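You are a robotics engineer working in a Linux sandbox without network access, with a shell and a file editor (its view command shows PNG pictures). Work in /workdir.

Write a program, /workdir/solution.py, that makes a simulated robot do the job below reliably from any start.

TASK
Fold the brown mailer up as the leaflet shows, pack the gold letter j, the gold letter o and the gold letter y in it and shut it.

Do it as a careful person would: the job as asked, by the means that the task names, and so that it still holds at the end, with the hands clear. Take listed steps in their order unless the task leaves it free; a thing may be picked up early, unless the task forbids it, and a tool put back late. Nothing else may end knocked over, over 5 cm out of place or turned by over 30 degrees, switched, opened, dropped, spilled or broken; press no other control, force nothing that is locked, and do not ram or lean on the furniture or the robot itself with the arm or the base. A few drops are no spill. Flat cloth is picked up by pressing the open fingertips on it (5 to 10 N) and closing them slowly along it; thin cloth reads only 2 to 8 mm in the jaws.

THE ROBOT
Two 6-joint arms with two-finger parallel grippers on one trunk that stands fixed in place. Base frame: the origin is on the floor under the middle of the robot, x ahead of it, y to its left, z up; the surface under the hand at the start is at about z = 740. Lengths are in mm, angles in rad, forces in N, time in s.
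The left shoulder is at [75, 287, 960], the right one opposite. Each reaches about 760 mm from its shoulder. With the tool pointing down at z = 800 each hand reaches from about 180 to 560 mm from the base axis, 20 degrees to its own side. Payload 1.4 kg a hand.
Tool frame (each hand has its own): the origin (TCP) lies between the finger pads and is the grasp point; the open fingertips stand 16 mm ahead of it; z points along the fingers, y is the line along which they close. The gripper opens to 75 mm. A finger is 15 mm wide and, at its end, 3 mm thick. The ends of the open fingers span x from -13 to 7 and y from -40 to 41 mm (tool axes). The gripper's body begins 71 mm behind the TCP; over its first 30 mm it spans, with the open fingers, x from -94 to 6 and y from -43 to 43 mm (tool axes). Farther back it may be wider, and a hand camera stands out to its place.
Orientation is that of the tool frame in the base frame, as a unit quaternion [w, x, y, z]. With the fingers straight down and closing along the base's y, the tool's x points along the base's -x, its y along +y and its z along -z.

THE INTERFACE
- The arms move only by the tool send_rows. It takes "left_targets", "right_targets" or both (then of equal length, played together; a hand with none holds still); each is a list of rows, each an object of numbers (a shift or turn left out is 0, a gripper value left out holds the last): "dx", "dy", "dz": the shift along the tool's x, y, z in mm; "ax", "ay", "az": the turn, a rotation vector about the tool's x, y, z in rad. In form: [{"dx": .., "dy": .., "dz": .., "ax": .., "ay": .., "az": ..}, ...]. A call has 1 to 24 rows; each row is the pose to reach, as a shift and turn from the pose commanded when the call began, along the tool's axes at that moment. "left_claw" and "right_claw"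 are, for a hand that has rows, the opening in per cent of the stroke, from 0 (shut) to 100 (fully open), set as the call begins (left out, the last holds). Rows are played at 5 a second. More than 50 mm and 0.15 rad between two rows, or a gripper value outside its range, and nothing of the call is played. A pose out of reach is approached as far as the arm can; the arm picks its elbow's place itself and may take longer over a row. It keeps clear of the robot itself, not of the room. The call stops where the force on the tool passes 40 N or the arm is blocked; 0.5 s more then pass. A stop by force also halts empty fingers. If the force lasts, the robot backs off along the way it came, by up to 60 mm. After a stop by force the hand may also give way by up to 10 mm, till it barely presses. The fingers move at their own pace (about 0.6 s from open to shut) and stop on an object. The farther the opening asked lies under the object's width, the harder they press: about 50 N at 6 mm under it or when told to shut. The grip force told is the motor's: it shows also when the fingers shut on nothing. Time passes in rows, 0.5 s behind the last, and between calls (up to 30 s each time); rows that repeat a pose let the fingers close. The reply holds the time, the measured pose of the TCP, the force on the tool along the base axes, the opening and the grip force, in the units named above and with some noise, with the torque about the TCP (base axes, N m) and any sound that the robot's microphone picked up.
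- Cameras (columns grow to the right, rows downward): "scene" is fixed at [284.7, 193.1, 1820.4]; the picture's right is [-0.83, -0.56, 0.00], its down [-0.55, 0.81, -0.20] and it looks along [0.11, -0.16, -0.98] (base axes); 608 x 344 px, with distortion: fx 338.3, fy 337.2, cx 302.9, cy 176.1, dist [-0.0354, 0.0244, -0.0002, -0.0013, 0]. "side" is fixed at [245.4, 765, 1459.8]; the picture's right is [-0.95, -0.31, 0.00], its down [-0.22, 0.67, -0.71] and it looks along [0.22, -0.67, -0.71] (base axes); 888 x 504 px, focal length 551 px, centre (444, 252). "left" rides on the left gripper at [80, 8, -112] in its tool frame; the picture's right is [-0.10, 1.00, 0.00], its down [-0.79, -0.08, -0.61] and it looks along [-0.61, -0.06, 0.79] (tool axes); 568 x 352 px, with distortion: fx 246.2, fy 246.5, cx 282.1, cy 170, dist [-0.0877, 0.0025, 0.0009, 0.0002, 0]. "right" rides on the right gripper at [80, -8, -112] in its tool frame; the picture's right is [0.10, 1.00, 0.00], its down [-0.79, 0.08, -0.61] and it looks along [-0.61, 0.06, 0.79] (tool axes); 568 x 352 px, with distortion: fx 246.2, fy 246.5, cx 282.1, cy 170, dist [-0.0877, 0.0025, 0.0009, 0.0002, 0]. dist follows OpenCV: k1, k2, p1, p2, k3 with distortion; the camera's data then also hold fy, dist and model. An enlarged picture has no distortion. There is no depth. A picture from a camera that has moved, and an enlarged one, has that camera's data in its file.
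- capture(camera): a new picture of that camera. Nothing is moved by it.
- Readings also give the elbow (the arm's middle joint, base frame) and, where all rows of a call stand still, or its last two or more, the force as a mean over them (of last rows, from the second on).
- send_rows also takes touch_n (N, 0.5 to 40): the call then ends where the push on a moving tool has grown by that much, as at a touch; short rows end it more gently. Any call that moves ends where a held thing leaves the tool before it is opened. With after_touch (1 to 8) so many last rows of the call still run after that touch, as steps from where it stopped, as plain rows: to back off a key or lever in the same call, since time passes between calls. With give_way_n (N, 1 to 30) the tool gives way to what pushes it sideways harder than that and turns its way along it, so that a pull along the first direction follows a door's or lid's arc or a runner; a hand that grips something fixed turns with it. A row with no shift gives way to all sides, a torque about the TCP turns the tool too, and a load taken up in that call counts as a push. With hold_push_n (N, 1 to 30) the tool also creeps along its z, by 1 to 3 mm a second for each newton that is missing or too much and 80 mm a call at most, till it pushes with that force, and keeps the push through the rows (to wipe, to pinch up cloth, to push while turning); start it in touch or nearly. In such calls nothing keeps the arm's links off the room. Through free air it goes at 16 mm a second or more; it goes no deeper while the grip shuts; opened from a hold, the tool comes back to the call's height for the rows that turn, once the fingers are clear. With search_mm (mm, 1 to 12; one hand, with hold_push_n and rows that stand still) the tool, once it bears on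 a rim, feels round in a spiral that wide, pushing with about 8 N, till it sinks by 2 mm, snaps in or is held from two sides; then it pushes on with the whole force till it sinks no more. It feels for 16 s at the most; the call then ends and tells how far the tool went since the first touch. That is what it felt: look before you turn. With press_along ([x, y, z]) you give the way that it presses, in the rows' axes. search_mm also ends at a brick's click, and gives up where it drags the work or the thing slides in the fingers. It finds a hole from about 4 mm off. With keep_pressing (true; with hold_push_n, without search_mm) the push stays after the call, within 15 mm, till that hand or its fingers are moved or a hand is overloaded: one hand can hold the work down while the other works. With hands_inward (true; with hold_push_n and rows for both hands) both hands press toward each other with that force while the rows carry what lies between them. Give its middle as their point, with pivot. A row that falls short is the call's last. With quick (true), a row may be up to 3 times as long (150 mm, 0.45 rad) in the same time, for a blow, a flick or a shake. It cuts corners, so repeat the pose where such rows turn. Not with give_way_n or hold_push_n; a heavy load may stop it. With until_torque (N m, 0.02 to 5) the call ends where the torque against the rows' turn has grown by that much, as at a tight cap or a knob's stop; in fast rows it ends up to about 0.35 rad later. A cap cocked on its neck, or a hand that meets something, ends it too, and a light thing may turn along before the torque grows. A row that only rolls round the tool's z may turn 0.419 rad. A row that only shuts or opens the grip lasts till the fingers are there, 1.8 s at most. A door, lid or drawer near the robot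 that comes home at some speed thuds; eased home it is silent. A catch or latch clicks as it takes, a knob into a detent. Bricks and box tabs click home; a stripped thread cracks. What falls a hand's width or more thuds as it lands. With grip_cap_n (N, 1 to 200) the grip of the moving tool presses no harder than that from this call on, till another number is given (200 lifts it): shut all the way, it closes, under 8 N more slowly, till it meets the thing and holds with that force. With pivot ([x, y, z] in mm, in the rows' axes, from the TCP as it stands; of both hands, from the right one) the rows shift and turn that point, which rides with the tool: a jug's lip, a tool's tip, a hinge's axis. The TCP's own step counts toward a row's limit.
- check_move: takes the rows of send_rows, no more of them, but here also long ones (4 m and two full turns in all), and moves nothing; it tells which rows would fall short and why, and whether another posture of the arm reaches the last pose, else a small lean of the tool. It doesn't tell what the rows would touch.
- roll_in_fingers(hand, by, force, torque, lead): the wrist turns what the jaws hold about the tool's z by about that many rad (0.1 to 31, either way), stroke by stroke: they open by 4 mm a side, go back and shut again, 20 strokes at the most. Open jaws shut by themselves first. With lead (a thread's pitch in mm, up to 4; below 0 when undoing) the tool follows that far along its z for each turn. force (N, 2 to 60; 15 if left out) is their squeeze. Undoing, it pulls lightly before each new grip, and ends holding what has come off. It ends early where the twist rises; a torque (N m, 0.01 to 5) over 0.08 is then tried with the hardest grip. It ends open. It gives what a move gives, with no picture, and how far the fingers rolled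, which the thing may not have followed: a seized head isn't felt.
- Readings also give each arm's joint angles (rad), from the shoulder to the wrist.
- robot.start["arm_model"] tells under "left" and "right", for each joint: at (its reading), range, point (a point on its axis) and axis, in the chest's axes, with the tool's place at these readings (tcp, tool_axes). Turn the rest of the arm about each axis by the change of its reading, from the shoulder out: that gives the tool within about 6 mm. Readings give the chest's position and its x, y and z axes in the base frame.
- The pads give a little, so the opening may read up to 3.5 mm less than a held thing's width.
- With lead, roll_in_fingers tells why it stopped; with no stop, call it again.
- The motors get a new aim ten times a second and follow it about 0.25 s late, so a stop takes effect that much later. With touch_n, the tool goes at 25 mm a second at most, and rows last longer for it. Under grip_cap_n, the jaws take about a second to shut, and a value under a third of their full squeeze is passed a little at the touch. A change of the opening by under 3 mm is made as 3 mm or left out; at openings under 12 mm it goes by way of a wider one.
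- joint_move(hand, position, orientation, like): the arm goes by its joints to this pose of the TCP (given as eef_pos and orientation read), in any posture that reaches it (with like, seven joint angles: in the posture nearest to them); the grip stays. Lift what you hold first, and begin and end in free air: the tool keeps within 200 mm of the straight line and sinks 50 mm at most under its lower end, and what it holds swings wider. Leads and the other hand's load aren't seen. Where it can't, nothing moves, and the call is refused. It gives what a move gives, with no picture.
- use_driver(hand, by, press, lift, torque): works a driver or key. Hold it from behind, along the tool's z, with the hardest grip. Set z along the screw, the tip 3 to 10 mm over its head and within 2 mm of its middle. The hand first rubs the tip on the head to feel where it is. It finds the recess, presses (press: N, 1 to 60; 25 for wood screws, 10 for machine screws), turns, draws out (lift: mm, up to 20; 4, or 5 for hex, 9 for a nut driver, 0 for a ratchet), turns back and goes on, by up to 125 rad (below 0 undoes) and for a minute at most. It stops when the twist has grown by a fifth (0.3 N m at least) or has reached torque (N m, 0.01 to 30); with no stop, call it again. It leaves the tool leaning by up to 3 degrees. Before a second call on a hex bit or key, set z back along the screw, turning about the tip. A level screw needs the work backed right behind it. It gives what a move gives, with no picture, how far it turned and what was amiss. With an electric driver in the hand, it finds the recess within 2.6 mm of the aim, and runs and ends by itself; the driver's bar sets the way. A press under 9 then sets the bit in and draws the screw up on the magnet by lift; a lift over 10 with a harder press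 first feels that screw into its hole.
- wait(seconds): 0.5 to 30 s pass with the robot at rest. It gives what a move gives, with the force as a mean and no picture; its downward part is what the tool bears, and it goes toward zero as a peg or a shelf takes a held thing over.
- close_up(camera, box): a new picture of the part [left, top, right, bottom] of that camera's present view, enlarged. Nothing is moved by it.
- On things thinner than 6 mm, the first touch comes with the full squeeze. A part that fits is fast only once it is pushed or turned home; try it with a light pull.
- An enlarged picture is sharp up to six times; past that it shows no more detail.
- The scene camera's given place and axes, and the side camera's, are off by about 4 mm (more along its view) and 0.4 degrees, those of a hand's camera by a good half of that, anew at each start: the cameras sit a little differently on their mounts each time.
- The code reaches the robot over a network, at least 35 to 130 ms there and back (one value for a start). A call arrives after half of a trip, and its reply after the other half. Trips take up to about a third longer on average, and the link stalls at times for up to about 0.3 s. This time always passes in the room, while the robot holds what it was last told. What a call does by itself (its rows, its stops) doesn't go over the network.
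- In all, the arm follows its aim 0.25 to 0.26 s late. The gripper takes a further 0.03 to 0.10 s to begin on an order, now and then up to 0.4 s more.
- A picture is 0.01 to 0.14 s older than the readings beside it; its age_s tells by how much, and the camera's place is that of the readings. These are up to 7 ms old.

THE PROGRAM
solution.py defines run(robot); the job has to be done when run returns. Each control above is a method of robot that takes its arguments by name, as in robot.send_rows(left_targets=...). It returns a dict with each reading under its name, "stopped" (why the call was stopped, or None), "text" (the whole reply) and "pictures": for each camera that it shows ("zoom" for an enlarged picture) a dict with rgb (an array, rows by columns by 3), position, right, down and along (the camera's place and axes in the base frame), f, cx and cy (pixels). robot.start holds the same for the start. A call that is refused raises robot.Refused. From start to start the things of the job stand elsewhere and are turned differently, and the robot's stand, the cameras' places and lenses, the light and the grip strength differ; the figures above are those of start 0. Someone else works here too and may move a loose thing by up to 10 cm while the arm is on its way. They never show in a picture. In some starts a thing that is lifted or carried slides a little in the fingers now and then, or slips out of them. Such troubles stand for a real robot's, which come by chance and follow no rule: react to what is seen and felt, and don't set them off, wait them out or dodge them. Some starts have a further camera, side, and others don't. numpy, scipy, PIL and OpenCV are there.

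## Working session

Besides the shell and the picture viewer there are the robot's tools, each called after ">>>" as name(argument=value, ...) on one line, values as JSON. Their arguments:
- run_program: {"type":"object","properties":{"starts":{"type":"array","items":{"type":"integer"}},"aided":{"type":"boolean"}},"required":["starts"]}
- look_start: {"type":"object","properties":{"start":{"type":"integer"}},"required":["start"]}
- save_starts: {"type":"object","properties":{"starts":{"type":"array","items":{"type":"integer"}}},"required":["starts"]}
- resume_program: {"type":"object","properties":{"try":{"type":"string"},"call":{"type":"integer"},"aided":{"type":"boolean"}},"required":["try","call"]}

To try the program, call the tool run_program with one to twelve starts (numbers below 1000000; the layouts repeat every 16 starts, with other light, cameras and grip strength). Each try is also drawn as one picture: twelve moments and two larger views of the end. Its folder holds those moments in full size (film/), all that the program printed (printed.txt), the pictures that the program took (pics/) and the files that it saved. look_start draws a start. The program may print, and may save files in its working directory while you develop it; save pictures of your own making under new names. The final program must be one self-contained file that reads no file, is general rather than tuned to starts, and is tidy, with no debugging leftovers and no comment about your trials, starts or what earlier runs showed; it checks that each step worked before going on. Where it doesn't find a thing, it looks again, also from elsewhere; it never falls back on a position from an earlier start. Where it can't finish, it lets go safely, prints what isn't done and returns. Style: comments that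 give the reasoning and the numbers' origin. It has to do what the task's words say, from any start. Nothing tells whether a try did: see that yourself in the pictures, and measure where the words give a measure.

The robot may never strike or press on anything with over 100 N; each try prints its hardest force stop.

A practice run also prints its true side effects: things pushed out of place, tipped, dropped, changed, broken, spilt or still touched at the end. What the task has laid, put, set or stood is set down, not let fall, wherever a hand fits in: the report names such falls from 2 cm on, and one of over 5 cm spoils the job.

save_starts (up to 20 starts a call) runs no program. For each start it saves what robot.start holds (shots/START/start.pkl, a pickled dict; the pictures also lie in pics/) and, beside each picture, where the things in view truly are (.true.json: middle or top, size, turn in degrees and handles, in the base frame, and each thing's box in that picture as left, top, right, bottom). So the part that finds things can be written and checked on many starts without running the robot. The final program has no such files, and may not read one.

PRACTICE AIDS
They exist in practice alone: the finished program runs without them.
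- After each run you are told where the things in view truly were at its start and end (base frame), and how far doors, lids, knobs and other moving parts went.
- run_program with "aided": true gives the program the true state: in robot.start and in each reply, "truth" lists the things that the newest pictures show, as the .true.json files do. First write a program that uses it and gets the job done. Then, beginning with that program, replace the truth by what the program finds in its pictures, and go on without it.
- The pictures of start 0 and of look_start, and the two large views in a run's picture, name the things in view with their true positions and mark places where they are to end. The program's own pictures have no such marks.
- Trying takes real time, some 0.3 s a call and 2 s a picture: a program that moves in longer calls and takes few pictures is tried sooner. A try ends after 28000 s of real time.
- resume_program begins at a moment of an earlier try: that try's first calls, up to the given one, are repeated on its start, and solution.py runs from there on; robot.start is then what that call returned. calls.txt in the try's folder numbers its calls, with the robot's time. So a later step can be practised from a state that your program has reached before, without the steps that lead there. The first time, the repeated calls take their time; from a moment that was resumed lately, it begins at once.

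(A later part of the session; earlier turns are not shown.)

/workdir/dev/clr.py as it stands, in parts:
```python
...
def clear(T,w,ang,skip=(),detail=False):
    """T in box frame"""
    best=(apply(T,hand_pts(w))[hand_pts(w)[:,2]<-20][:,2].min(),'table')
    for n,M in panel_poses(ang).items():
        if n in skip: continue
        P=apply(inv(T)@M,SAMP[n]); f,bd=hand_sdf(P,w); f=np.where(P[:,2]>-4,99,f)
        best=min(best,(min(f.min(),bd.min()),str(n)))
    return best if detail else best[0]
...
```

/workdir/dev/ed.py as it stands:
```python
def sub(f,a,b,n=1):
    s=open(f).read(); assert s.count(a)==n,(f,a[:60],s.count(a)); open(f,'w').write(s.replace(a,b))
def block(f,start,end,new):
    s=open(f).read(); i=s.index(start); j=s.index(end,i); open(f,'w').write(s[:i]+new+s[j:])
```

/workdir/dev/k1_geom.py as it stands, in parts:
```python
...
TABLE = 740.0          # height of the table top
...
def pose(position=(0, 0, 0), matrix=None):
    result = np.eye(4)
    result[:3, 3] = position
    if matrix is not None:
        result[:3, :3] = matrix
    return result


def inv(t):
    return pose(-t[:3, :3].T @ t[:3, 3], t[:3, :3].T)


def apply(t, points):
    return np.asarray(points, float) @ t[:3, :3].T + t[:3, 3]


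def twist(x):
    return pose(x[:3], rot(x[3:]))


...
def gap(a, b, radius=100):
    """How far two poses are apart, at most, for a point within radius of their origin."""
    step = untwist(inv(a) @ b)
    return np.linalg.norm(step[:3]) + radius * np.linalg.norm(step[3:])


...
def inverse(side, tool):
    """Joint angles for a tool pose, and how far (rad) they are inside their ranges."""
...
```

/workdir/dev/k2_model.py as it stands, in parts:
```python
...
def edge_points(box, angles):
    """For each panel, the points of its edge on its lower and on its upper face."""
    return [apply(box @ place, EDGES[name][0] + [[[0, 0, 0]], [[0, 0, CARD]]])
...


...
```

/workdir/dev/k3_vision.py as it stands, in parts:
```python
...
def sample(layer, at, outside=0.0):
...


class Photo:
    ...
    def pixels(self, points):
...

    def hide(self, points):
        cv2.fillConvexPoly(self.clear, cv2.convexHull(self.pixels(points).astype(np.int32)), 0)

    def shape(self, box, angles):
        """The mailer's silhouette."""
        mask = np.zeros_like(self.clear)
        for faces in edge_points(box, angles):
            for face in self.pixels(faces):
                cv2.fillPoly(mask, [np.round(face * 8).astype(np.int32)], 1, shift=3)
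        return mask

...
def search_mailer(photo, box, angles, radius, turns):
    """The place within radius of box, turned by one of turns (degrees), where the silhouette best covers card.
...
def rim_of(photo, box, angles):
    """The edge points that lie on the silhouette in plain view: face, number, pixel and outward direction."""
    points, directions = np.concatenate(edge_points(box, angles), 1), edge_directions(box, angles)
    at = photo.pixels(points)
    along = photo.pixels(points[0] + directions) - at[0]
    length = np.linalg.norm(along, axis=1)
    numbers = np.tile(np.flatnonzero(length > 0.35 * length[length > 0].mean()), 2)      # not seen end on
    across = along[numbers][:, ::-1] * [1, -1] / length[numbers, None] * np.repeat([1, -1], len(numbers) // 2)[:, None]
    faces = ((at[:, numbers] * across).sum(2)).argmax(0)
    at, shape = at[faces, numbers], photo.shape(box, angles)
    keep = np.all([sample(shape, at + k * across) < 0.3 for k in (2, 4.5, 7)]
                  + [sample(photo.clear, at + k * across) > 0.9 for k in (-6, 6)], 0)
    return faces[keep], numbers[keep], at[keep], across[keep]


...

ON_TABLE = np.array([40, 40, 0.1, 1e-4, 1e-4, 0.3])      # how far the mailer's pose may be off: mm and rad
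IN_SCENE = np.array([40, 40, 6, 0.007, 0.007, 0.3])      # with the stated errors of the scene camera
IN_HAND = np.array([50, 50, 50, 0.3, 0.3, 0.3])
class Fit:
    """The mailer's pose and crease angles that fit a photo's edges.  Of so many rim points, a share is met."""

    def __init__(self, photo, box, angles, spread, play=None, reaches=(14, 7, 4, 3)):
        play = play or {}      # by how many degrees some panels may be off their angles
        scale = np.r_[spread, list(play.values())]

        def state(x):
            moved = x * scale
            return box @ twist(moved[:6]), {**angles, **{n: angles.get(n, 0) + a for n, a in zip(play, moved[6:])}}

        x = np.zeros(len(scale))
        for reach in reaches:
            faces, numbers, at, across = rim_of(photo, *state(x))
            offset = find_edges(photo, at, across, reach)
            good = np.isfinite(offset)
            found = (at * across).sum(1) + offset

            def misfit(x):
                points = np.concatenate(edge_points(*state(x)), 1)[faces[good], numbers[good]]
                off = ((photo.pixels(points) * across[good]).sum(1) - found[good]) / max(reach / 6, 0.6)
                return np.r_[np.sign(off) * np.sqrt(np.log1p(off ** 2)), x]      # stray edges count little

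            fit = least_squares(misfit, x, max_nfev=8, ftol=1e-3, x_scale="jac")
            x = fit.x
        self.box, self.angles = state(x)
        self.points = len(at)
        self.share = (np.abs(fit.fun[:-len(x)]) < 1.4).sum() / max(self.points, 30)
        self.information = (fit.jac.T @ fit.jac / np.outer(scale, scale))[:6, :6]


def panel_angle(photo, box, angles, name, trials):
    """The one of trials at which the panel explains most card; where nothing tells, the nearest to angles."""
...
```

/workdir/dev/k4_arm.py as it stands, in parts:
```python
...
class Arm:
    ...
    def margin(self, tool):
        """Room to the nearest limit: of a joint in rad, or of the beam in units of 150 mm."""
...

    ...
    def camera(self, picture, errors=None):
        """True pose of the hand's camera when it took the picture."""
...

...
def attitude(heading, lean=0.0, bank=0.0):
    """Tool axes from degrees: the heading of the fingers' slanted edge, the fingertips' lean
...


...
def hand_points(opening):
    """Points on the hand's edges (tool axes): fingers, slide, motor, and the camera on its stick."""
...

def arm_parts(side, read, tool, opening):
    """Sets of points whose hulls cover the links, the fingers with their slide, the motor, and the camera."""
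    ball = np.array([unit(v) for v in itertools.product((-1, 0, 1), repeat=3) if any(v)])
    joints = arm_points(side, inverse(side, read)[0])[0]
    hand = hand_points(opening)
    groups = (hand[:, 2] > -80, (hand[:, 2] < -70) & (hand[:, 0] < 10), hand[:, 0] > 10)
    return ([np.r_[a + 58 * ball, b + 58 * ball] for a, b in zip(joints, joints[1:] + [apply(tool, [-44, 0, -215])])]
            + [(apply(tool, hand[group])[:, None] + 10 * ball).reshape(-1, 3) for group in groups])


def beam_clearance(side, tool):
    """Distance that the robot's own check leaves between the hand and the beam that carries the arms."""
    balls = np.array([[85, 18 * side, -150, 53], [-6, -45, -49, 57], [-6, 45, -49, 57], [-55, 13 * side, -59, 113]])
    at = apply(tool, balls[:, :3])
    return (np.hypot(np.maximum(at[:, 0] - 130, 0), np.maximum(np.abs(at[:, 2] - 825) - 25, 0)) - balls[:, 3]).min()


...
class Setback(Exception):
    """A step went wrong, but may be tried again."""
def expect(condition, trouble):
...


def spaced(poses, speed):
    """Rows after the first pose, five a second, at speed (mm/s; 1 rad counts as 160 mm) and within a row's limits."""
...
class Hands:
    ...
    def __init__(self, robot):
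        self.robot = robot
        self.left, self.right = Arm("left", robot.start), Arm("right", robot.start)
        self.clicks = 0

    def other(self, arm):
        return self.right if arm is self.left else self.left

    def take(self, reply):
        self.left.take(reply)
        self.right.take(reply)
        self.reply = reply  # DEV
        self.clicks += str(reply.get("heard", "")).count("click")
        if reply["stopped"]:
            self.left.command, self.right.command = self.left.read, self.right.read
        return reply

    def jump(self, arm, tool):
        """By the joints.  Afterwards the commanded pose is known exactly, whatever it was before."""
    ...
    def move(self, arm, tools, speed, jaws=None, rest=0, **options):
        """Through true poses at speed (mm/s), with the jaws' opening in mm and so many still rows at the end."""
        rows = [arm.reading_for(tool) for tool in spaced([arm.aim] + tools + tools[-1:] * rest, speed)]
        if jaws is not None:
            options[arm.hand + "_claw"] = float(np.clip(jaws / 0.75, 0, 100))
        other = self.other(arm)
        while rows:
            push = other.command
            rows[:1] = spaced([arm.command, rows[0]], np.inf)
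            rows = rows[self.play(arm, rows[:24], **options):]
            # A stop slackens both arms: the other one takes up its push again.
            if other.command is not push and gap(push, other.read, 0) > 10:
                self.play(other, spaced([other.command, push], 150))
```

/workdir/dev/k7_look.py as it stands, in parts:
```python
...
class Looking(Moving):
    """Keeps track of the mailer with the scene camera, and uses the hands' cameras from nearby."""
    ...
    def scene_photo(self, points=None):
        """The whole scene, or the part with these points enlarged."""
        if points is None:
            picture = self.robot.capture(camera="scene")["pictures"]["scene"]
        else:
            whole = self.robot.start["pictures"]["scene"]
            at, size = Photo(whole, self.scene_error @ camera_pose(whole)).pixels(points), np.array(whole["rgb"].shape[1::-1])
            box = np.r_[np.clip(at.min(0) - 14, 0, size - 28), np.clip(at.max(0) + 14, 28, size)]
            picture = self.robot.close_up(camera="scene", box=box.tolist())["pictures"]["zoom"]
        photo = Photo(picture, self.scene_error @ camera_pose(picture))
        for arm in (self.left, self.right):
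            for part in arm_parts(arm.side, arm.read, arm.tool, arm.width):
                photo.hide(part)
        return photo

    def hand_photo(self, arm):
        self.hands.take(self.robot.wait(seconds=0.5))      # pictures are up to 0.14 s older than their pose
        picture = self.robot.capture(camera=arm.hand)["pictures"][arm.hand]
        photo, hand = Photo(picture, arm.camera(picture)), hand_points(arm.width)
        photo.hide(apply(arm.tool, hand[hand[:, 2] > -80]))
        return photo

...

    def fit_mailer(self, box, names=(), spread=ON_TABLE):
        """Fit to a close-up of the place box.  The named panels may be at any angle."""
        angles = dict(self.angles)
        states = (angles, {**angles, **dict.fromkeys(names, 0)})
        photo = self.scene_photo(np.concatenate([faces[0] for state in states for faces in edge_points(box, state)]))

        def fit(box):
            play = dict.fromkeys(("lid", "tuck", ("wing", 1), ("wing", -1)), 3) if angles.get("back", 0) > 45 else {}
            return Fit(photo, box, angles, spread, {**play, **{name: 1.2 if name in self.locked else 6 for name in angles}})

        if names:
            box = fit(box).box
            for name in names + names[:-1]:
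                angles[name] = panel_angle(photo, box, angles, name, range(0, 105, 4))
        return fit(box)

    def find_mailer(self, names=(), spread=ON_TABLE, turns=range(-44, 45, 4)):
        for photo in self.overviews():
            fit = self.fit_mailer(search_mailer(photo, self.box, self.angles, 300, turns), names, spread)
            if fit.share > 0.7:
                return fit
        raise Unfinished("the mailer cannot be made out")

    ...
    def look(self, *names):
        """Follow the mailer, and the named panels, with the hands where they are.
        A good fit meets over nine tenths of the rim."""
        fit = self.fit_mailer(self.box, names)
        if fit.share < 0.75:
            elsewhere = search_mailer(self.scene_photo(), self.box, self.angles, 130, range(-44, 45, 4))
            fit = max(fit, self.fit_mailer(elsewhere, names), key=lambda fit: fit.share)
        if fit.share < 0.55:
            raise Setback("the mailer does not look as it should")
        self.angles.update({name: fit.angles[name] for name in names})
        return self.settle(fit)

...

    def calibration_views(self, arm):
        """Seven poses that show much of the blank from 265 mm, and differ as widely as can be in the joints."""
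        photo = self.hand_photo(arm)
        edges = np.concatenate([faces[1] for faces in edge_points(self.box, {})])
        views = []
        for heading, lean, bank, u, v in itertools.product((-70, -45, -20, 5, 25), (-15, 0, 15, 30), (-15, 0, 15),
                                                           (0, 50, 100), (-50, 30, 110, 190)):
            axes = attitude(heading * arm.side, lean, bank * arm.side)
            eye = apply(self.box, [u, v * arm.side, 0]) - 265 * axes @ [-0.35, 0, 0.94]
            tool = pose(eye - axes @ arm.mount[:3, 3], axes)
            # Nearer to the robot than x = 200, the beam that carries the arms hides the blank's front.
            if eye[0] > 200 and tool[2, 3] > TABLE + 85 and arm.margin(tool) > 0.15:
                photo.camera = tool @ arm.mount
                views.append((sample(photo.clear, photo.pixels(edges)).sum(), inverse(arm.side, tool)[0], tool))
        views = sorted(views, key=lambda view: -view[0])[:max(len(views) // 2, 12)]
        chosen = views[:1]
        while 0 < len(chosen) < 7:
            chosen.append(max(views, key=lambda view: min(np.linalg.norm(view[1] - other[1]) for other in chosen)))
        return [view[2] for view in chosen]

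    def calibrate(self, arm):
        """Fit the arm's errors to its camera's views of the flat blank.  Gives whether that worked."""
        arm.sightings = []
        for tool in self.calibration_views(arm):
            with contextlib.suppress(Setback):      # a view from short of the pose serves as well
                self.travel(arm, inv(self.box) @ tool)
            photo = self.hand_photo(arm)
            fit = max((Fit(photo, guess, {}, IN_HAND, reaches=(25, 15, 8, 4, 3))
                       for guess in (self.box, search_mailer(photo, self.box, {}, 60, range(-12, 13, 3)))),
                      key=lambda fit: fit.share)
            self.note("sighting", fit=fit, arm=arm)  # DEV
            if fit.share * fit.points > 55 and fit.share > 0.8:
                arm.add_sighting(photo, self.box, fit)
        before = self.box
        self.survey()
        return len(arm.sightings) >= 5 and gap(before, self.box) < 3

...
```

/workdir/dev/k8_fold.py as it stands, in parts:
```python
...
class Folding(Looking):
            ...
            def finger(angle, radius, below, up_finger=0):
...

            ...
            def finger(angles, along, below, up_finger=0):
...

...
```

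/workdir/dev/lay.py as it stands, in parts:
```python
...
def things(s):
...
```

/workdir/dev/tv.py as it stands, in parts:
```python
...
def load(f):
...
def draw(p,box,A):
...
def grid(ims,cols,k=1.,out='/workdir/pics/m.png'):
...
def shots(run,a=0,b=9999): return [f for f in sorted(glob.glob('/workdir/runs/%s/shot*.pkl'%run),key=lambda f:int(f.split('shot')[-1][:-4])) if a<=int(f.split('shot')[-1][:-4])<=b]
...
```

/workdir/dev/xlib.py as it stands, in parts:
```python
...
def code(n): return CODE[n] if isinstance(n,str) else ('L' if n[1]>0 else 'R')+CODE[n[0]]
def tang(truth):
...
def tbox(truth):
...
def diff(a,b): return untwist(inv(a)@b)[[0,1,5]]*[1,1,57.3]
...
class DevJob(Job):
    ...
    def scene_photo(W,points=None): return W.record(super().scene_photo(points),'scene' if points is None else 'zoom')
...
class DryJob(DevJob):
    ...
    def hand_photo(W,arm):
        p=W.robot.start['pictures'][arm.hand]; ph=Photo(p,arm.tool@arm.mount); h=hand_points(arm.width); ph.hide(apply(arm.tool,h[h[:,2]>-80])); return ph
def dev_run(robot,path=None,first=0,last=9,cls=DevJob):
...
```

```bash
cd /workdir/dev; cat > t1.py <<'E'
from tv import *
ims=[]
for run,c in (('055_start108',345),('055_start108',348)):
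    d,p=load('/workdir/runs/%s/shot%03d.pkl'%(run,c))
    b=d['G']@tbox(d['truth'])[0]
    ims.append(('%s %d true'%(run[-3:],c),draw(p,b,d['angles'])))
    ims.append(('%s %d prior'%(run[-3:],c),draw(p,d['box'],d['angles'])))
    print({code(n):round(a) for n,a in d['angles'].items()},{code(n):round(a) for n,a in tang(d['truth']).items()})
grid([(t,m[:,130:470]) for t,m in ims],4,1)
E
python3 t1.py; grep -E "^3(3[6-9]|4[0-9]|5[0-6]) " ../runs/055_start108/log.txt | cut -c1-150
```

```text
{'Lbe': 91, 'Li': 90, 'Ri': 22, 'Rbe': 89, 'Rfe': 101, 'Lfe': 90, 'Lo': 90, 'Lt': 90, 'Ro': 18, 'Rt': 1, 'F': 90, 'B': 90} {'Lw': 1, 'Lt': 83, 'Lfe': 90, 'Lo': 90, 'Li': 96, 'Lbe': 90, 'Tk': 0, 'Lid': -1, 'F': 90}
{'Lbe': 90, 'Li': 90, 'Ri': 22, 'Rbe': 90, 'Rfe': 90, 'Lfe': 90, 'Lo': 90, 'Lt': 90, 'Ro': 18, 'Rt': 1, 'F': 88, 'B': 90} {'Lt': 83, 'Lfe': 90, 'Li': 96, 'Lw': 1, 'Lo': 90, 'Lbe': 90, 'Lid': -1, 'F': 90, 'B': 90, 'Tk': 0, 'Rfe': 81}
340  * stopped in row 5 (left hand): the held thing left the tool; the commanded pose is now the measured one
345  look moved [  1.1 -13.6  -3.6] err [ -0.1 -18.3  -0.9] share 0.92 509
345 survey [391. 192.  18.] F=90/90 B=88/nan Lo=75/90 Lt=85/83 Li=88/96
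345 == kept build_left_wall t=628 box[386. 209.  19.] t0 Lt=83 Lfe=90 Lo=90 Li=96 Lbe=90 F=90
348  look moved [-0.1 10.6  0. ] err [ 0.  -7.7 -0.8] share 0.98 315
350  * the left forearm leant on something, up to 10 N
351 wall held l [-19.  97.  21.] F [ 0.  0. -0.] w 8.7 box[404. 208.  18.] t0 
352  look moved [16.9 -1.8 -0.2] err [ 0.2 -3.2 -0.1] share 0.99 415
355  look moved [4.3 2.3 0.6] err [-0.1 -3.3  0. ] share 0.99 419
```

View /workdir/pics/m.png

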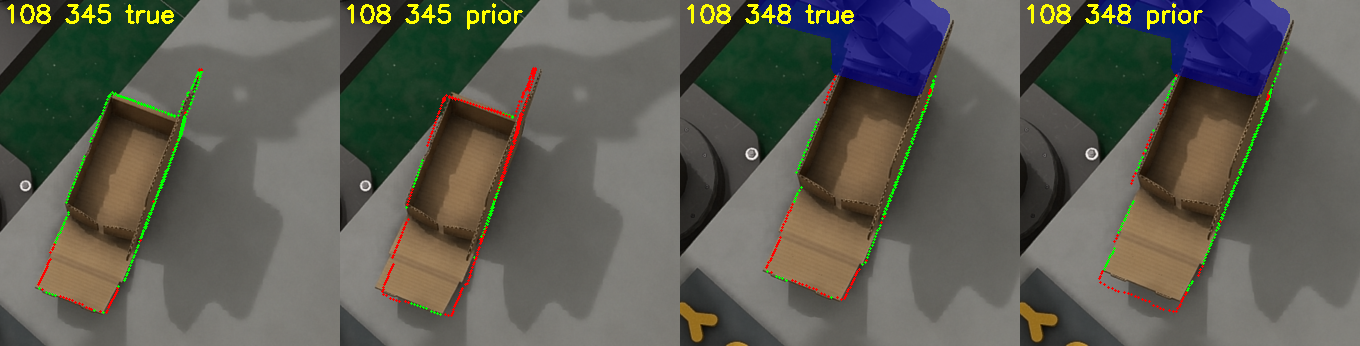

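```bash
cd /workdir/runs; grep -h -A1 "leant" 055*/log.txt 049*/log.txt | cut -c1-140 | head -30; grep -c leant 055*/log.txt | tr '\n' ' '; sed -n 346,351p 055_start108/calls.txt; ls 055_start108/film | head -20
```

```text
350  * the left forearm leant on something, up to 10 N
351 wall held l [-19.  97.  21.] F [ 0.  0. -0.] w 8.7 box[404. 208.  18.] t0 
--
332  * the left forearm leant on something, up to 20 N
332 palm l [ 45. 102.  46.] F [-1.  9.  2.] w 39.9 box[399. 160.  26.] t20 Lo=81 Lt=-12
333  * the left forearm leant on something, up to 24 N
333 closed l [ 47. 102.  46.] F [-3.  9.  0.] w 14.1 box[399. 160.  26.] t20 Lo=81 Lt=-12
334  * the left forearm leant on something, up to 23 N | hardest press of base, trunk or arm so far: 31 N
335  * the left wrist leant on something, up to 9 N | hardest press of base, trunk or arm so far: 31 N
335 jaws 0.0 l [  9. 107.   5.] F [-1.  3.  9.] w 0.0 box[404. 133.  31.] t9 Lo=81 Lt=-11
336  * the left wrist leant on something, up to 12 N | hardest press of base, trunk or arm so far: 31 N
336 jaws 10.0 l [  9. 110.   5.] F [-0.  4. 11.] w 9.9 box[404. 133.  31.] t9 Lo=80 Lt=-11
337  * the left wrist leant on something, up to 10 N | hardest press of base, trunk or arm so far: 31 N
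337 jaws 0.0 l [  9. 107.   5.] F [-1.  2.  9.] w 0.0 box[404. 132.  31.] t9 Lo=80 Lt=-10
338  * the left wrist leant on something, up to 10 N | hardest press of base, trunk or arm so far: 31 N
338 jaws 9.4 l [  8. 111.   5.] F [-2.  4. 14.] w 9.9 box[404. 132.  32.] t9 Lo=79 Lt=-10
339  * the left wrist leant on something, up to 11 N | hardest press of base, trunk or arm so far: 31 N
339 jaws 0.0 l [  8. 107.   5.] F [-2.  4.  8.] w 0.0 box[404. 131.  32.] t8 Lo=78 Lt=-9
340  * the left wrist leant on something, up to 8 N | hardest press of base, trunk or arm so far: 31 N
340 jaws 10.6 l [  8. 113.   5.] F [-5.  6. 16.] w 10.6 box[404. 131.  32.] t8 Lo=76 Lt=-6
341  * the left wrist leant on something, up to 5 N | hardest press of base, trunk or arm so far: 31 N
341 jaws 16.0 l [  8. 115.   5.] F [-5.  6. 15.] w 15.6 box[404. 131.  32.] t8 Lo=75 Lt=-6
342  * the left wrist leant on something, up to 5 N | hardest press of base, trunk or arm so far: 31 N
342 jaws 10.0 l [  8. 112.   5.] F [-4.  5. 12.] w 9.1 box[404. 131.  32.] t8 Lo=76 Lt=-6
343  * the left forearm leant on something, up to 7 N | hardest press of base, trunk or arm so far: 31 N
343 jaws 0.0 l [  8. 110.   5.] F [-2.  4.  8.] w 0.0 box[404. 131.  32.] t8 Lo=76 Lt=-6
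344  * the left forearm leant on something, up to 7 N | hardest press of base, trunk or arm so far: 31 N
344 jaws 9.7 l [  7. 115.   5.] F [-2.  4. 11.] w 9.9 box[405. 132.  31.] t3 Lo=75 Lt=3
--
308  * the left forearm leant on something, up to 13 N
055_start108/log.txt:1 055_start109/log.txt:0 055_start110/log.txt:0 055_start111/log.txt:0 055_start112/log.txt:13 055_start113/log.txt:0 055_start114/log.txt:0 055_start115/log.txt:3 055_start118/log.txt:0 055_start121/log.txt:0 055_start122/log.txt:0 055_start123/log.txt:0 346 633.4 s send_rows
347 634.3 s send_rows
348 634.4 s close_up
349 635.4 s send_rows
350 637.2 s send_rows
351 639.1 s send_rows
00_0s.png
01_51s.png
02_90s.png
03_144s.png
04_235s.png
05_331s.png
06_512s.png
07_667s.png
08_754s.png
09_930s.png
10_1038s.png
11_1199s.png
```

```bash
cd /workdir/dev; cat ed.py; mkdir -p old/055; cp k*.py xlib.py old/055/; cat > e1.py <<'E'
from ed import *
sub('k3_vision.py','''ON_TABLE = np.array([40, 40, 0.1, 1e-4, 1e-4, 0.3])      # how far the mailer's pose may be off: mm and rad
''','''IN_PLACE = np.array([2.5, 2.5, 0.1, 1e-4, 1e-4, 0.03])   # how far the mailer's pose may be off: mm and rad
ON_TABLE = np.array([20, 20, 0.1, 1e-4, 1e-4, 0.3])
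''')
sub('k3_vision.py','play=None, reaches=(14, 7, 4, 3)):','play=None):')
sub('k3_vision.py','''        for reach in reaches:
''','''        for reach in (24, 14, 7, 4, 3)[int(spread[0] < 10):]:
''')
block('k7_look.py','    def fit_mailer','    def find_mailer','''    def fit_mailer(self, box, names=(), spreads=(ON_TABLE,)):
        """Fit to a close-up of the place box.  The named panels may be at any angle.  A flap's end can stand in
        for the mailer's, so a wider spread is taken only where it meets clearly more of the rim."""
        angles = dict(self.angles)
        states = (angles, {**angles, **dict.fromkeys(names, 0)})
        photo = self.scene_photo(np.concatenate([faces[0] for state in states for faces in edge_points(box, state)]))

        def fit(box):
            play = dict.fromkeys(("lid", "tuck", ("wing", 1), ("wing", -1)), 3) if angles.get("back", 0) > 45 else {}
            play.update({name: 1.2 if name in self.locked else 6 for name in angles})
            best = Fit(photo, box, angles, spreads[0], play)
            for spread in spreads[1:] * int(best.share < 0.96):
                wider = Fit(photo, box, angles, spread, play)
                best = wider if wider.share > best.share + 0.04 else best
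            return best

        if names:
            box = fit(box).box
            for name in names + names[:-1]:
                angles[name] = panel_angle(photo, box, angles, name, range(0, 105, 4))
        return fit(box)

''')
sub('k7_look.py','self.angles, 300, turns), names, spread)','self.angles, 300, turns), names, [spread])')
sub('k7_look.py','''        fit = self.fit_mailer(self.box, names)
        if fit.share < 0.75:
            elsewhere = search_mailer(self.scene_photo(), self.box, self.angles, 130, range(-44, 45, 4))
            fit = max(fit, self.fit_mailer(elsewhere, names), key=lambda fit: fit.share)
''','''        fit = self.fit_mailer(self.box, names, [IN_PLACE, ON_TABLE])
        if fit.share < 0.8:
            moved = self.fit_mailer(search_mailer(self.scene_photo(), self.box, self.angles, 130, range(-44, 45, 4)), names)
            fit = moved if moved.share > fit.share + 0.06 else fit
''')
sub('k7_look.py','''        photo, hand = Photo(picture, arm.camera(picture)), hand_points(arm.width)
        photo.hide(apply(arm.tool, hand[hand[:, 2] > -80]))
''','''        photo = Photo(picture, arm.camera(picture))
        photo.hide_fingers(arm.tool, arm.width)
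''')
sub('k3_vision.py','''    def shape(self, box''','''    def hide_fingers(self, tool, opening):
        hand = hand_points(opening)
        hand = hand[hand[:, 2] > -80]
        for part in (hand[:, 2] < -55, (hand[:, 1] > 0) & (hand[:, 2] > -70), (hand[:, 1] < 0) & (hand[:, 2] > -70)):
            self.hide(apply(tool, np.r_[hand[part] + [0, 2, 2], hand[part] - [0, 2, -2]]))

    def shape(self, box''')
sub('k7_look.py','Fit(photo, guess, {}, IN_HAND, reaches=(25, 15, 8, 4, 3))','Fit(photo, guess, {}, IN_HAND)')
E
python3 e1.py; cat > t2.py <<'E'
from tv import *
import multiprocessing as mp
def one(f):
    d,p=load(f)
    if d['kind']!='zoom' or d['G'] is None or d['stage'] in('','pack_letters'): return None
    b,t=tbox(d['truth'])
    if b is None or t>1: return None
    b=d['G']@b; A=d['angles']
    if gap(b,d['box'])>40: return None
    T=tang(d['truth'])
    if any(abs(T[n]-A.get(n,0))>15 for n in T): return None
    W=Looking.__new__(Looking); W.angles=A; W.locked=d['locked']; W.scene_photo=lambda *a:p
    out=[]
    for off in ([0,0,0],[0,14,0],[3,-22,0]):
        fit=W.fit_mailer(d['box']@pose(off),(),[IN_PLACE,ON_TABLE]); out.append(np.r_[diff(b,fit.box),fit.share*100])
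    return f,d['stage'],diff(b,d['box']),out
if __name__=='__main__':
    F=[f for r in (108,111,113) for f in shots('055_start%d'%r,60,640)]
    R=[r for r in mp.Pool(2).map(one,F) if r]
    E=np.array([r[3] for r in R]); print(len(R),'rms',np.sqrt((E[...,:3]**2).mean(0)).round(2).tolist())
    for f,s,b,o in R:
        if max(np.abs(x[:2]).max() for x in o)>5 or min(x[3] for x in o)<80: print(f[-16:-4],s[:12],b.round(),*[x.round() for x in o])
E
time python3 t2.py 2>&1 | sed 's/\. / /g; s/  */ /g; s/\[ /[/g' | head -50
```

```text
def sub(f,a,b,n=1):
    s=open(f).read(); assert s.count(a)==n,(f,a[:60],s.count(a)); open(f,'w').write(s.replace(a,b))
def block(f,start,end,new):
    s=open(f).read(); i=s.index(start); j=s.index(end,i); open(f,'w').write(s[:i]+new+s[j:])
157 rms [[0.52, 1.68, 0.43], [0.58, 2.83, 0.44], [0.6, 4.08, 0.44]]
t108/shot275 build_left_w [-0 -0 -0.] [0 2 -0 100.] [0 12 -0 99.] [0 -16 -0 97.]
t108/shot283 build_left_w [0 6 -0.] [0 5 -0 99.] [0 16 -0 95.] [0 -11 -0 99.]
t108/shot293 build_left_w [0 38 -0.] [0 -1 -0 44.] [0 7 -0 51.] [0 0 -0 56.]
t108/shot313 build_left_w [-1 -0 0.] [-0 0 -0 100.] [-0 11 -0 100.] [-0 -15 -0 97.]
t108/shot321 build_left_w [-0 3 -0.] [0 4 -0 99.] [0 16 -0 96.] [0 -12 -0 98.]
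t108/shot345 build_left_w [-2 -5 3.] [-0 -10 -1 97.] [-0 1 -1 97.] [-0 -13 -1 97.]
t108/shot348 build_right_ [-0 -18 -1.] [0 -13 -1 97.] [0 -5 -1 99.] [-0 -39 -1 83.]
t108/shot585 close_lid [-22 4 2.] [-1 1 -0 79.] [-1 1 -0 79.] [-1 1 -0 80.]
t108/shot587 close_lid [-22 4 2.] [-1 1 -0 78.] [-1 1 -0 77.] [-1 1 -0 79.]
t111/shot275 build_left_w [1 -3 -2.] [-2 1 -1 95.] [-1 11 -1 92.] [-2 4 -1 94.]
t111/shot283 build_left_w [-2 0 -1.] [-1 -0 -1 99.] [-3 14 -1 93.] [-3 5 -1 97.]
t113/shot365 build_left_w [0 -6 0.] [1 -5 0 100.] [1 -2 0 100.] [1 -2 0 100.]
real	1m12.190s
user	2m20.027s
sys	0m0.763s
```

```bash
cd /workdir/dev; cat > e2.py <<'E'
from ed import *
# force stops that were only a jolt
sub('k4_arm.py','''        if reply["stopped"]:
            # Card often slips from fingers that only guide it; a grip that matters is checked by its width.
            if "left the tool" not in reply["stopped"]:
                raise Setback(reply["stopped"])
            return''','''        if reply["stopped"]:
            # Card often slips from fingers that only guide it; a grip that matters is checked by its width.
            if "left the tool" not in reply["stopped"]:
                self.stops += 1
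            return''')
sub('k4_arm.py','''        self.clicks = 0

''','''        self.clicks = self.stops = 0

''')
block('k4_arm.py','        other = self.other(arm)\n        while rows:','                self.play(other, spaced','''        other, stops = self.other(arm), self.stops
        while rows:
            push = other.command
            rows[:1] = spaced([arm.command, rows[0]], np.inf if self.stops == stops else 40)
            rows = rows[self.play(arm, rows[:24], **options):]
            # A stop slackens both arms: the other one takes up its push again.
            if other.command is not push and gap(push, other.read, 0) > 10:
''')
s=open('k4_arm.py').read()+'''            # One stop may be the jolt of a first touch, and the move goes on slowly.  A second one is an obstacle.
            expect(self.stops < stops + 2, f"the {arm.hand} hand is blocked")
'''
open('k4_arm.py','w').write(s)
sub('k4_arm.py','np.maximum(at[:, 0] - 130, 0)','np.maximum(at[:, 0] - 140, 0)')
# calibration views
block('k7_look.py','    def calibration_views','    def calibrate','''    def calibration_views(self, arm):
        """Seven poses that show much of the blank from 265 mm, and differ as widely as can be in the joints."""
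        photo = self.hand_photo(arm)
        edges = np.concatenate([faces[1] for faces in edge_points(self.box, {})])
        views = []
        for heading, lean, bank, u, v in itertools.product((-70, -45, -20, 5, 25), (-15, 0, 15, 30), (-15, 0, 15),
                                                           (0, 50, 100, 150), (-50, 30, 110, 190)):
            axes = attitude(heading * arm.side, lean, bank * arm.side)
            eye = apply(self.box, [u, v * arm.side, 0]) - 265 * axes @ [-0.35, 0, 0.94]
            tool = pose(eye - axes @ arm.mount[:3, 3], axes)
            # Nearer to the robot than x = 200, the beam that carries the arms hides the blank's front.
            if eye[0] > 200 and tool[2, 3] > TABLE + 85 and arm.margin(tool) > 0.12:
                photo.camera = tool @ arm.mount
                seen = sample(photo.clear, photo.pixels(edges)).mean()
                views += [(seen, inverse(arm.side, tool)[0], tool)] * int(seen > 0.2)
        views = sorted(views, key=lambda view: -view[0])[:max(len(views) * 2 // 3, 12)]
        chosen = views[:1]
        while 0 < len(chosen) < 7:
            chosen.append(max(views, key=lambda view: min(np.linalg.norm(view[1] - other[1]) for other in chosen)))
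        return [view[2] for view in chosen]

''')
E
python3 e2.py; tail -16 k4_arm.py; cat > t3.py <<'E'
from tv import *
import lay
class R: pass
for st in range(16):
    start=pickle.load(open('/workdir/shots/%d/start.pkl'%st,'rb')); r=R(); r.start=start
    W=Looking(r); W.box=tbox(lay.things(st).values())[0]
    def hp(arm):
        ph=Photo(start['pictures'][arm.hand],arm.tool@arm.mount); ph.hide_fingers(arm.tool,arm.width); return ph
    W.hand_photo=hp; out=[]
    for a in (W.left,W.right):
        V=W.calibration_views(a); ph=hp(a); n=[]
        for t in V: ph.camera=t@a.mount; n.append(len(rim_of(ph,W.box,{})[0]))
        out.append('%s %s'%(n,np.ptp([inverse(a.side,t)[0] for t in V],axis=0).round(1)))
    print(st,*out)
E
time python3 t3.py | sed 's/  */ /g'
```

```text
    def move(self, arm, tools, speed, jaws=None, rest=0, **options):
        """Through true poses at speed (mm/s), with the jaws' opening in mm and so many still rows at the end."""
        rows = [arm.reading_for(tool) for tool in spaced([arm.aim] + tools + tools[-1:] * rest, speed)]
        if jaws is not None:
            options[arm.hand + "_claw"] = float(np.clip(jaws / 0.75, 0, 100))
        other, stops = self.other(arm), self.stops
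        while rows:
            push = other.command
            rows[:1] = spaced([arm.command, rows[0]], np.inf if self.stops == stops else 40)
            rows = rows[self.play(arm, rows[:24], **options):]
            # A stop slackens both arms: the other one takes up its push again.
            if other.command is not push and gap(push, other.read, 0) > 10:
                self.play(other, spaced([other.command, push], 150))
            # One stop may be the jolt of a first touch, and the move goes on slowly.  A second one is an obstacle.
            expect(self.stops < stops + 2, f"the {arm.hand} hand is blocked")Traceback (most recent call last):
  File "/workdir/dev/t3.py", line 11, in <module>
    V=W.calibration_views(a); ph=hp(a); n=[]
  File "/workdir/dev/k7_look.py", line 114, in calibration_views
    photo = self.hand_photo(arm)
  File "/workdir/dev/t3.py", line 8, in hp
    ph=Photo(start['pictures'][arm.hand],arm.tool@arm.mount); ph.hide_fingers(arm.tool,arm.width); return ph
                                                              ~~~~~~~~~~~~~~~^^^^^^^^^^^^^^^^^^^^
  File "/workdir/dev/k3_vision.py", line 46, in hide_fingers
    hand = hand_points(opening)
           ^^^^^^^^^^^
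NameError: name 'hand_points' is not defined. Did you mean: 'arm_points'?

real	0m0.594s
user	0m0.727s
sys	0m0.060s
```

```bash
cd /workdir/dev; cat > e3.py <<'E'
from ed import *
block('k3_vision.py','    def hide_fingers','    def shape(','')
sub('k4_arm.py','''def arm_parts(''','''def finger_parts(tool, opening):
    """Sets of points whose hulls cover the slide and each finger."""
    hand = hand_points(opening)
    _, y, z = hand.T
    return [apply(tool, np.r_[hand[part] + [0, 2, 2], hand[part] + [0, -2, 2]])
            for part in ((z < -55) & (z > -80), (y > 0) & (z > -70), (y < 0) & (z > -70))]


def arm_parts(''')
sub('k3_vision.py','''    def hide(self, points):
        cv2.fillConvexPoly(self.clear, cv2.convexHull(self.pixels(points).astype(np.int32)), 0)
''','''    def hide(self, parts):
        for points in parts:
            cv2.fillConvexPoly(self.clear, cv2.convexHull(self.pixels(points).astype(np.int32)), 0)
''')
sub('k7_look.py','''            for part in arm_parts(arm.side, arm.read, arm.tool, arm.width):
                photo.hide(part)
''','''            photo.hide(arm_parts(arm.side, arm.read, arm.tool, arm.width))
''')
sub('k7_look.py','photo.hide_fingers(arm.tool, arm.width)','photo.hide(finger_parts(arm.tool, arm.width))')
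sub('xlib.py',"h=hand_points(arm.width); ph.hide(apply(arm.tool,h[h[:,2]>-80]))","ph.hide(finger_parts(arm.tool,arm.width))")
sub('t3.py','ph.hide_fingers(arm.tool,arm.width)','ph.hide(finger_parts(arm.tool,arm.width))')
E
python3 e3.py; time python3 t3.py | sed 's/  */ /g'
```

```text
0 [224, 155, 14, 104, 156, 123, 215] [1.4 0.8 1.2 1.3 1.1 2.5] [215, 97, 119, 114, 189, 214, 206] [0.8 1. 1.7 1.1 1.1 2.3]
1 [270, 181, 153, 157, 172, 161, 122] [1.3 1. 1.7 1.3 1.2 2.6] [234, 157, 235, 179, 195, 176, 189] [0.4 0.5 0.8 0.5 0.8 1.5]
2 [199, 168, 0, 108, 209, 164, 139] [1.4 1. 1.4 1.2 1.1 3. ] [262, 152, 141, 69, 165, 6, 222] [0.8 0.7 1.3 1. 0.9 2.3]
3 [209, 162, 11, 145, 173, 179, 120] [1.4 1.2 1.5 1. 1.1 3. ] [214, 165, 149, 155, 218, 189, 162] [0.8 0.6 1.1 0.8 0.9 2.2]
4 [266, 150, 153, 32, 80, 159, 159] [1.2 1.2 1.9 1.2 0.9 2.4] [235, 142, 178, 142, 222, 177, 185] [0.6 0.8 1.4 1.2 0.8 2.2]
5 [214, 184, 38, 116, 160, 184, 142] [1.4 1.2 1.8 1.2 1.1 2.9] [247, 2, 148, 80, 218, 149, 186] [0.7 0.9 1.5 1.2 0.9 2.2]
6 [262, 92, 40, 125, 142, 144, 231] [1.5 1.2 1.8 1.3 1.1 2.8] [233, 65, 151, 8, 174, 131, 200] [0.9 0.9 1.6 1.2 1. 2. ]
7 [213, 151, 12, 113, 182, 111, 124] [1.5 1.1 1.4 1.2 1.1 3. ] [212, 1, 198, 157, 135, 165, 210] [0.7 1. 1.7 1.1 0.9 2. ]
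8 [273, 172, 174, 130, 122, 193, 70] [1.4 1.1 1.5 1.3 1.1 2.9] [231, 176, 53, 144, 154, 201, 193] [0.6 0.8 1.4 1.1 0.7 2. ]
9 [269, 0, 0, 116, 0, 142, 222] [1.2 1. 1.5 1.3 1.1 2.6] [235, 98, 142, 0, 137, 133, 174] [1.1 0.8 1.4 1.1 1.1 2.2]
10 [212, 154, 140, 122, 183, 113, 135] [1.2 1.3 1.8 1.1 1.1 2.3] [231, 0, 169, 142, 0, 150, 223] [0.9 1.1 1.8 1.2 1. 1.9]
11 [234, 163, 5, 114, 217, 167, 130] [1.4 1.1 1.6 1.1 1.1 2.6] [211, 0, 197, 150, 132, 159, 148] [0.8 0.9 1.6 1. 1. 2.3]
12 [224, 177, 148, 171, 130, 99, 204] [1.4 1.2 1.8 1.2 1.1 3. ] [261, 146, 94, 95, 171, 187, 151] [0.7 0.6 1.1 0.8 1. 2.1]
13 [270, 4, 0, 115, 159, 153, 145] [1.4 1.2 1.7 1.2 1.1 2.4] [233, 132, 132, 150, 191, 194, 145] [0.8 0.9 1.5 1.1 1. 2.2]
14 [237, 177, 29, 165, 133, 171, 127] [1.5 1.2 1.8 1.2 1.2 2.7] [258, 132, 206, 193, 193, 144, 175] [0.6 0.5 0.9 0.6 0.9 1.6]
15 [212, 182, 154, 147, 141, 199, 116] [1.5 1. 1.5 1.1 1.1 3.2] [231, 152, 141, 131, 134, 205, 144] [0.9 0.8 1.3 0.9 1.1 2.5]
real	0m45.969s
user	0m45.469s
sys	0m0.212s
```

```bash
cd /workdir/dev; python3 - <<'E'
from ed import *
sub('k3_vision.py','0.35 * length[length > 0].mean()','0.3 * np.median(length[length > 0])')
E
python3 t3.py | sed 's/  */ /g; s/\[[0-9. ]*\]//g' | cut -c1-120
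```

```text
0 [245, 170, 155, 104, 176, 123, 226]  [229, 156, 135, 170, 189, 222, 222] 
1 [280, 188, 170, 157, 175, 184, 122]  [250, 171, 239, 181, 206, 185, 196] 
2 [208, 171, 144, 108, 212, 164, 139]  [264, 168, 141, 152, 165, 151, 230] 
3 [225, 179, 155, 145, 173, 195, 120]  [231, 174, 150, 155, 233, 189, 182] 
4 [277, 176, 153, 150, 161, 159, 159]  [251, 148, 183, 170, 226, 177, 185] 
5 [230, 188, 148, 116, 165, 201, 142]  [251, 161, 155, 171, 221, 170, 186] 
6 [274, 177, 132, 153, 142, 168, 249]  [251, 141, 151, 167, 174, 147, 213] 
7 [232, 164, 151, 113, 198, 111, 148]  [229, 127, 198, 157, 178, 165, 222] 
8 [281, 193, 180, 130, 122, 199, 164]  [248, 189, 162, 147, 178, 214, 193] 
9 [278, 159, 159, 133, 135, 142, 239]  [252, 142, 142, 154, 137, 133, 180] 
10 [221, 164, 172, 122, 202, 113, 135]  [249, 169, 169, 164, 131, 150, 223] 
11 [250, 166, 148, 172, 220, 167, 134]  [220, 147, 202, 166, 154, 159, 161] 
12 [246, 184, 148, 183, 130, 99, 222]  [263, 163, 163, 158, 188, 193, 172] 
13 [280, 165, 150, 115, 167, 164, 162]  [250, 155, 132, 176, 206, 194, 152] 
14 [251, 186, 147, 165, 173, 171, 127]  [270, 162, 214, 197, 194, 161, 189] 
15 [222, 189, 165, 147, 166, 218, 116]  [248, 171, 141, 153, 164, 221, 161] 
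```

```bash
cd /workdir/dev; ls ../runs/055_start108/shot5[5-9]*; cat > t1.py <<'E'
from tv import *
ims=[]
for run,c in (('055_start111',663),('055_start108',552),('055_start108',591)):
    d,p=load('/workdir/runs/%s/shot%03d.pkl'%(run,c))
    A=d['angles']; cal=pickle.load(open(glob.glob('/workdir/runs/%s/cal_*.pkl'%run)[0],'rb'))['arms']['left']
    tool=p.camera@inv(cal['mount']@twist(cal['errors'][14:])); p.clear[:]=1; p.hide(finger_parts(tool,75))
    angle = panel_angle(p, d['box'], A, "lid", range(20, 93, 2))
    fit = Fit(p, d['box'], {**A, "lid": angle}, np.r_[[2] * 3, [0.005] * 3], {"lid": 6})
    print(angle,fit.angles['lid'],fit.share,fit.points)
    ims.append((c,draw(p,fit.box,fit.angles)))
grid(ims,3,0.8)
E
python3 t1.py
```

```text
../runs/055_start108/shot552.pkl
../runs/055_start108/shot556.pkl
../runs/055_start108/shot585.pkl
../runs/055_start108/shot586.pkl
../runs/055_start108/shot587.pkl
../runs/055_start108/shot591.pkl
../runs/055_start108/shot595.pkl
90 90.0 0.9536082474226805 194
28 29.191229391841357 0.9365079365079365 126
64 56.21923239043424 0.8926174496644296 149
```

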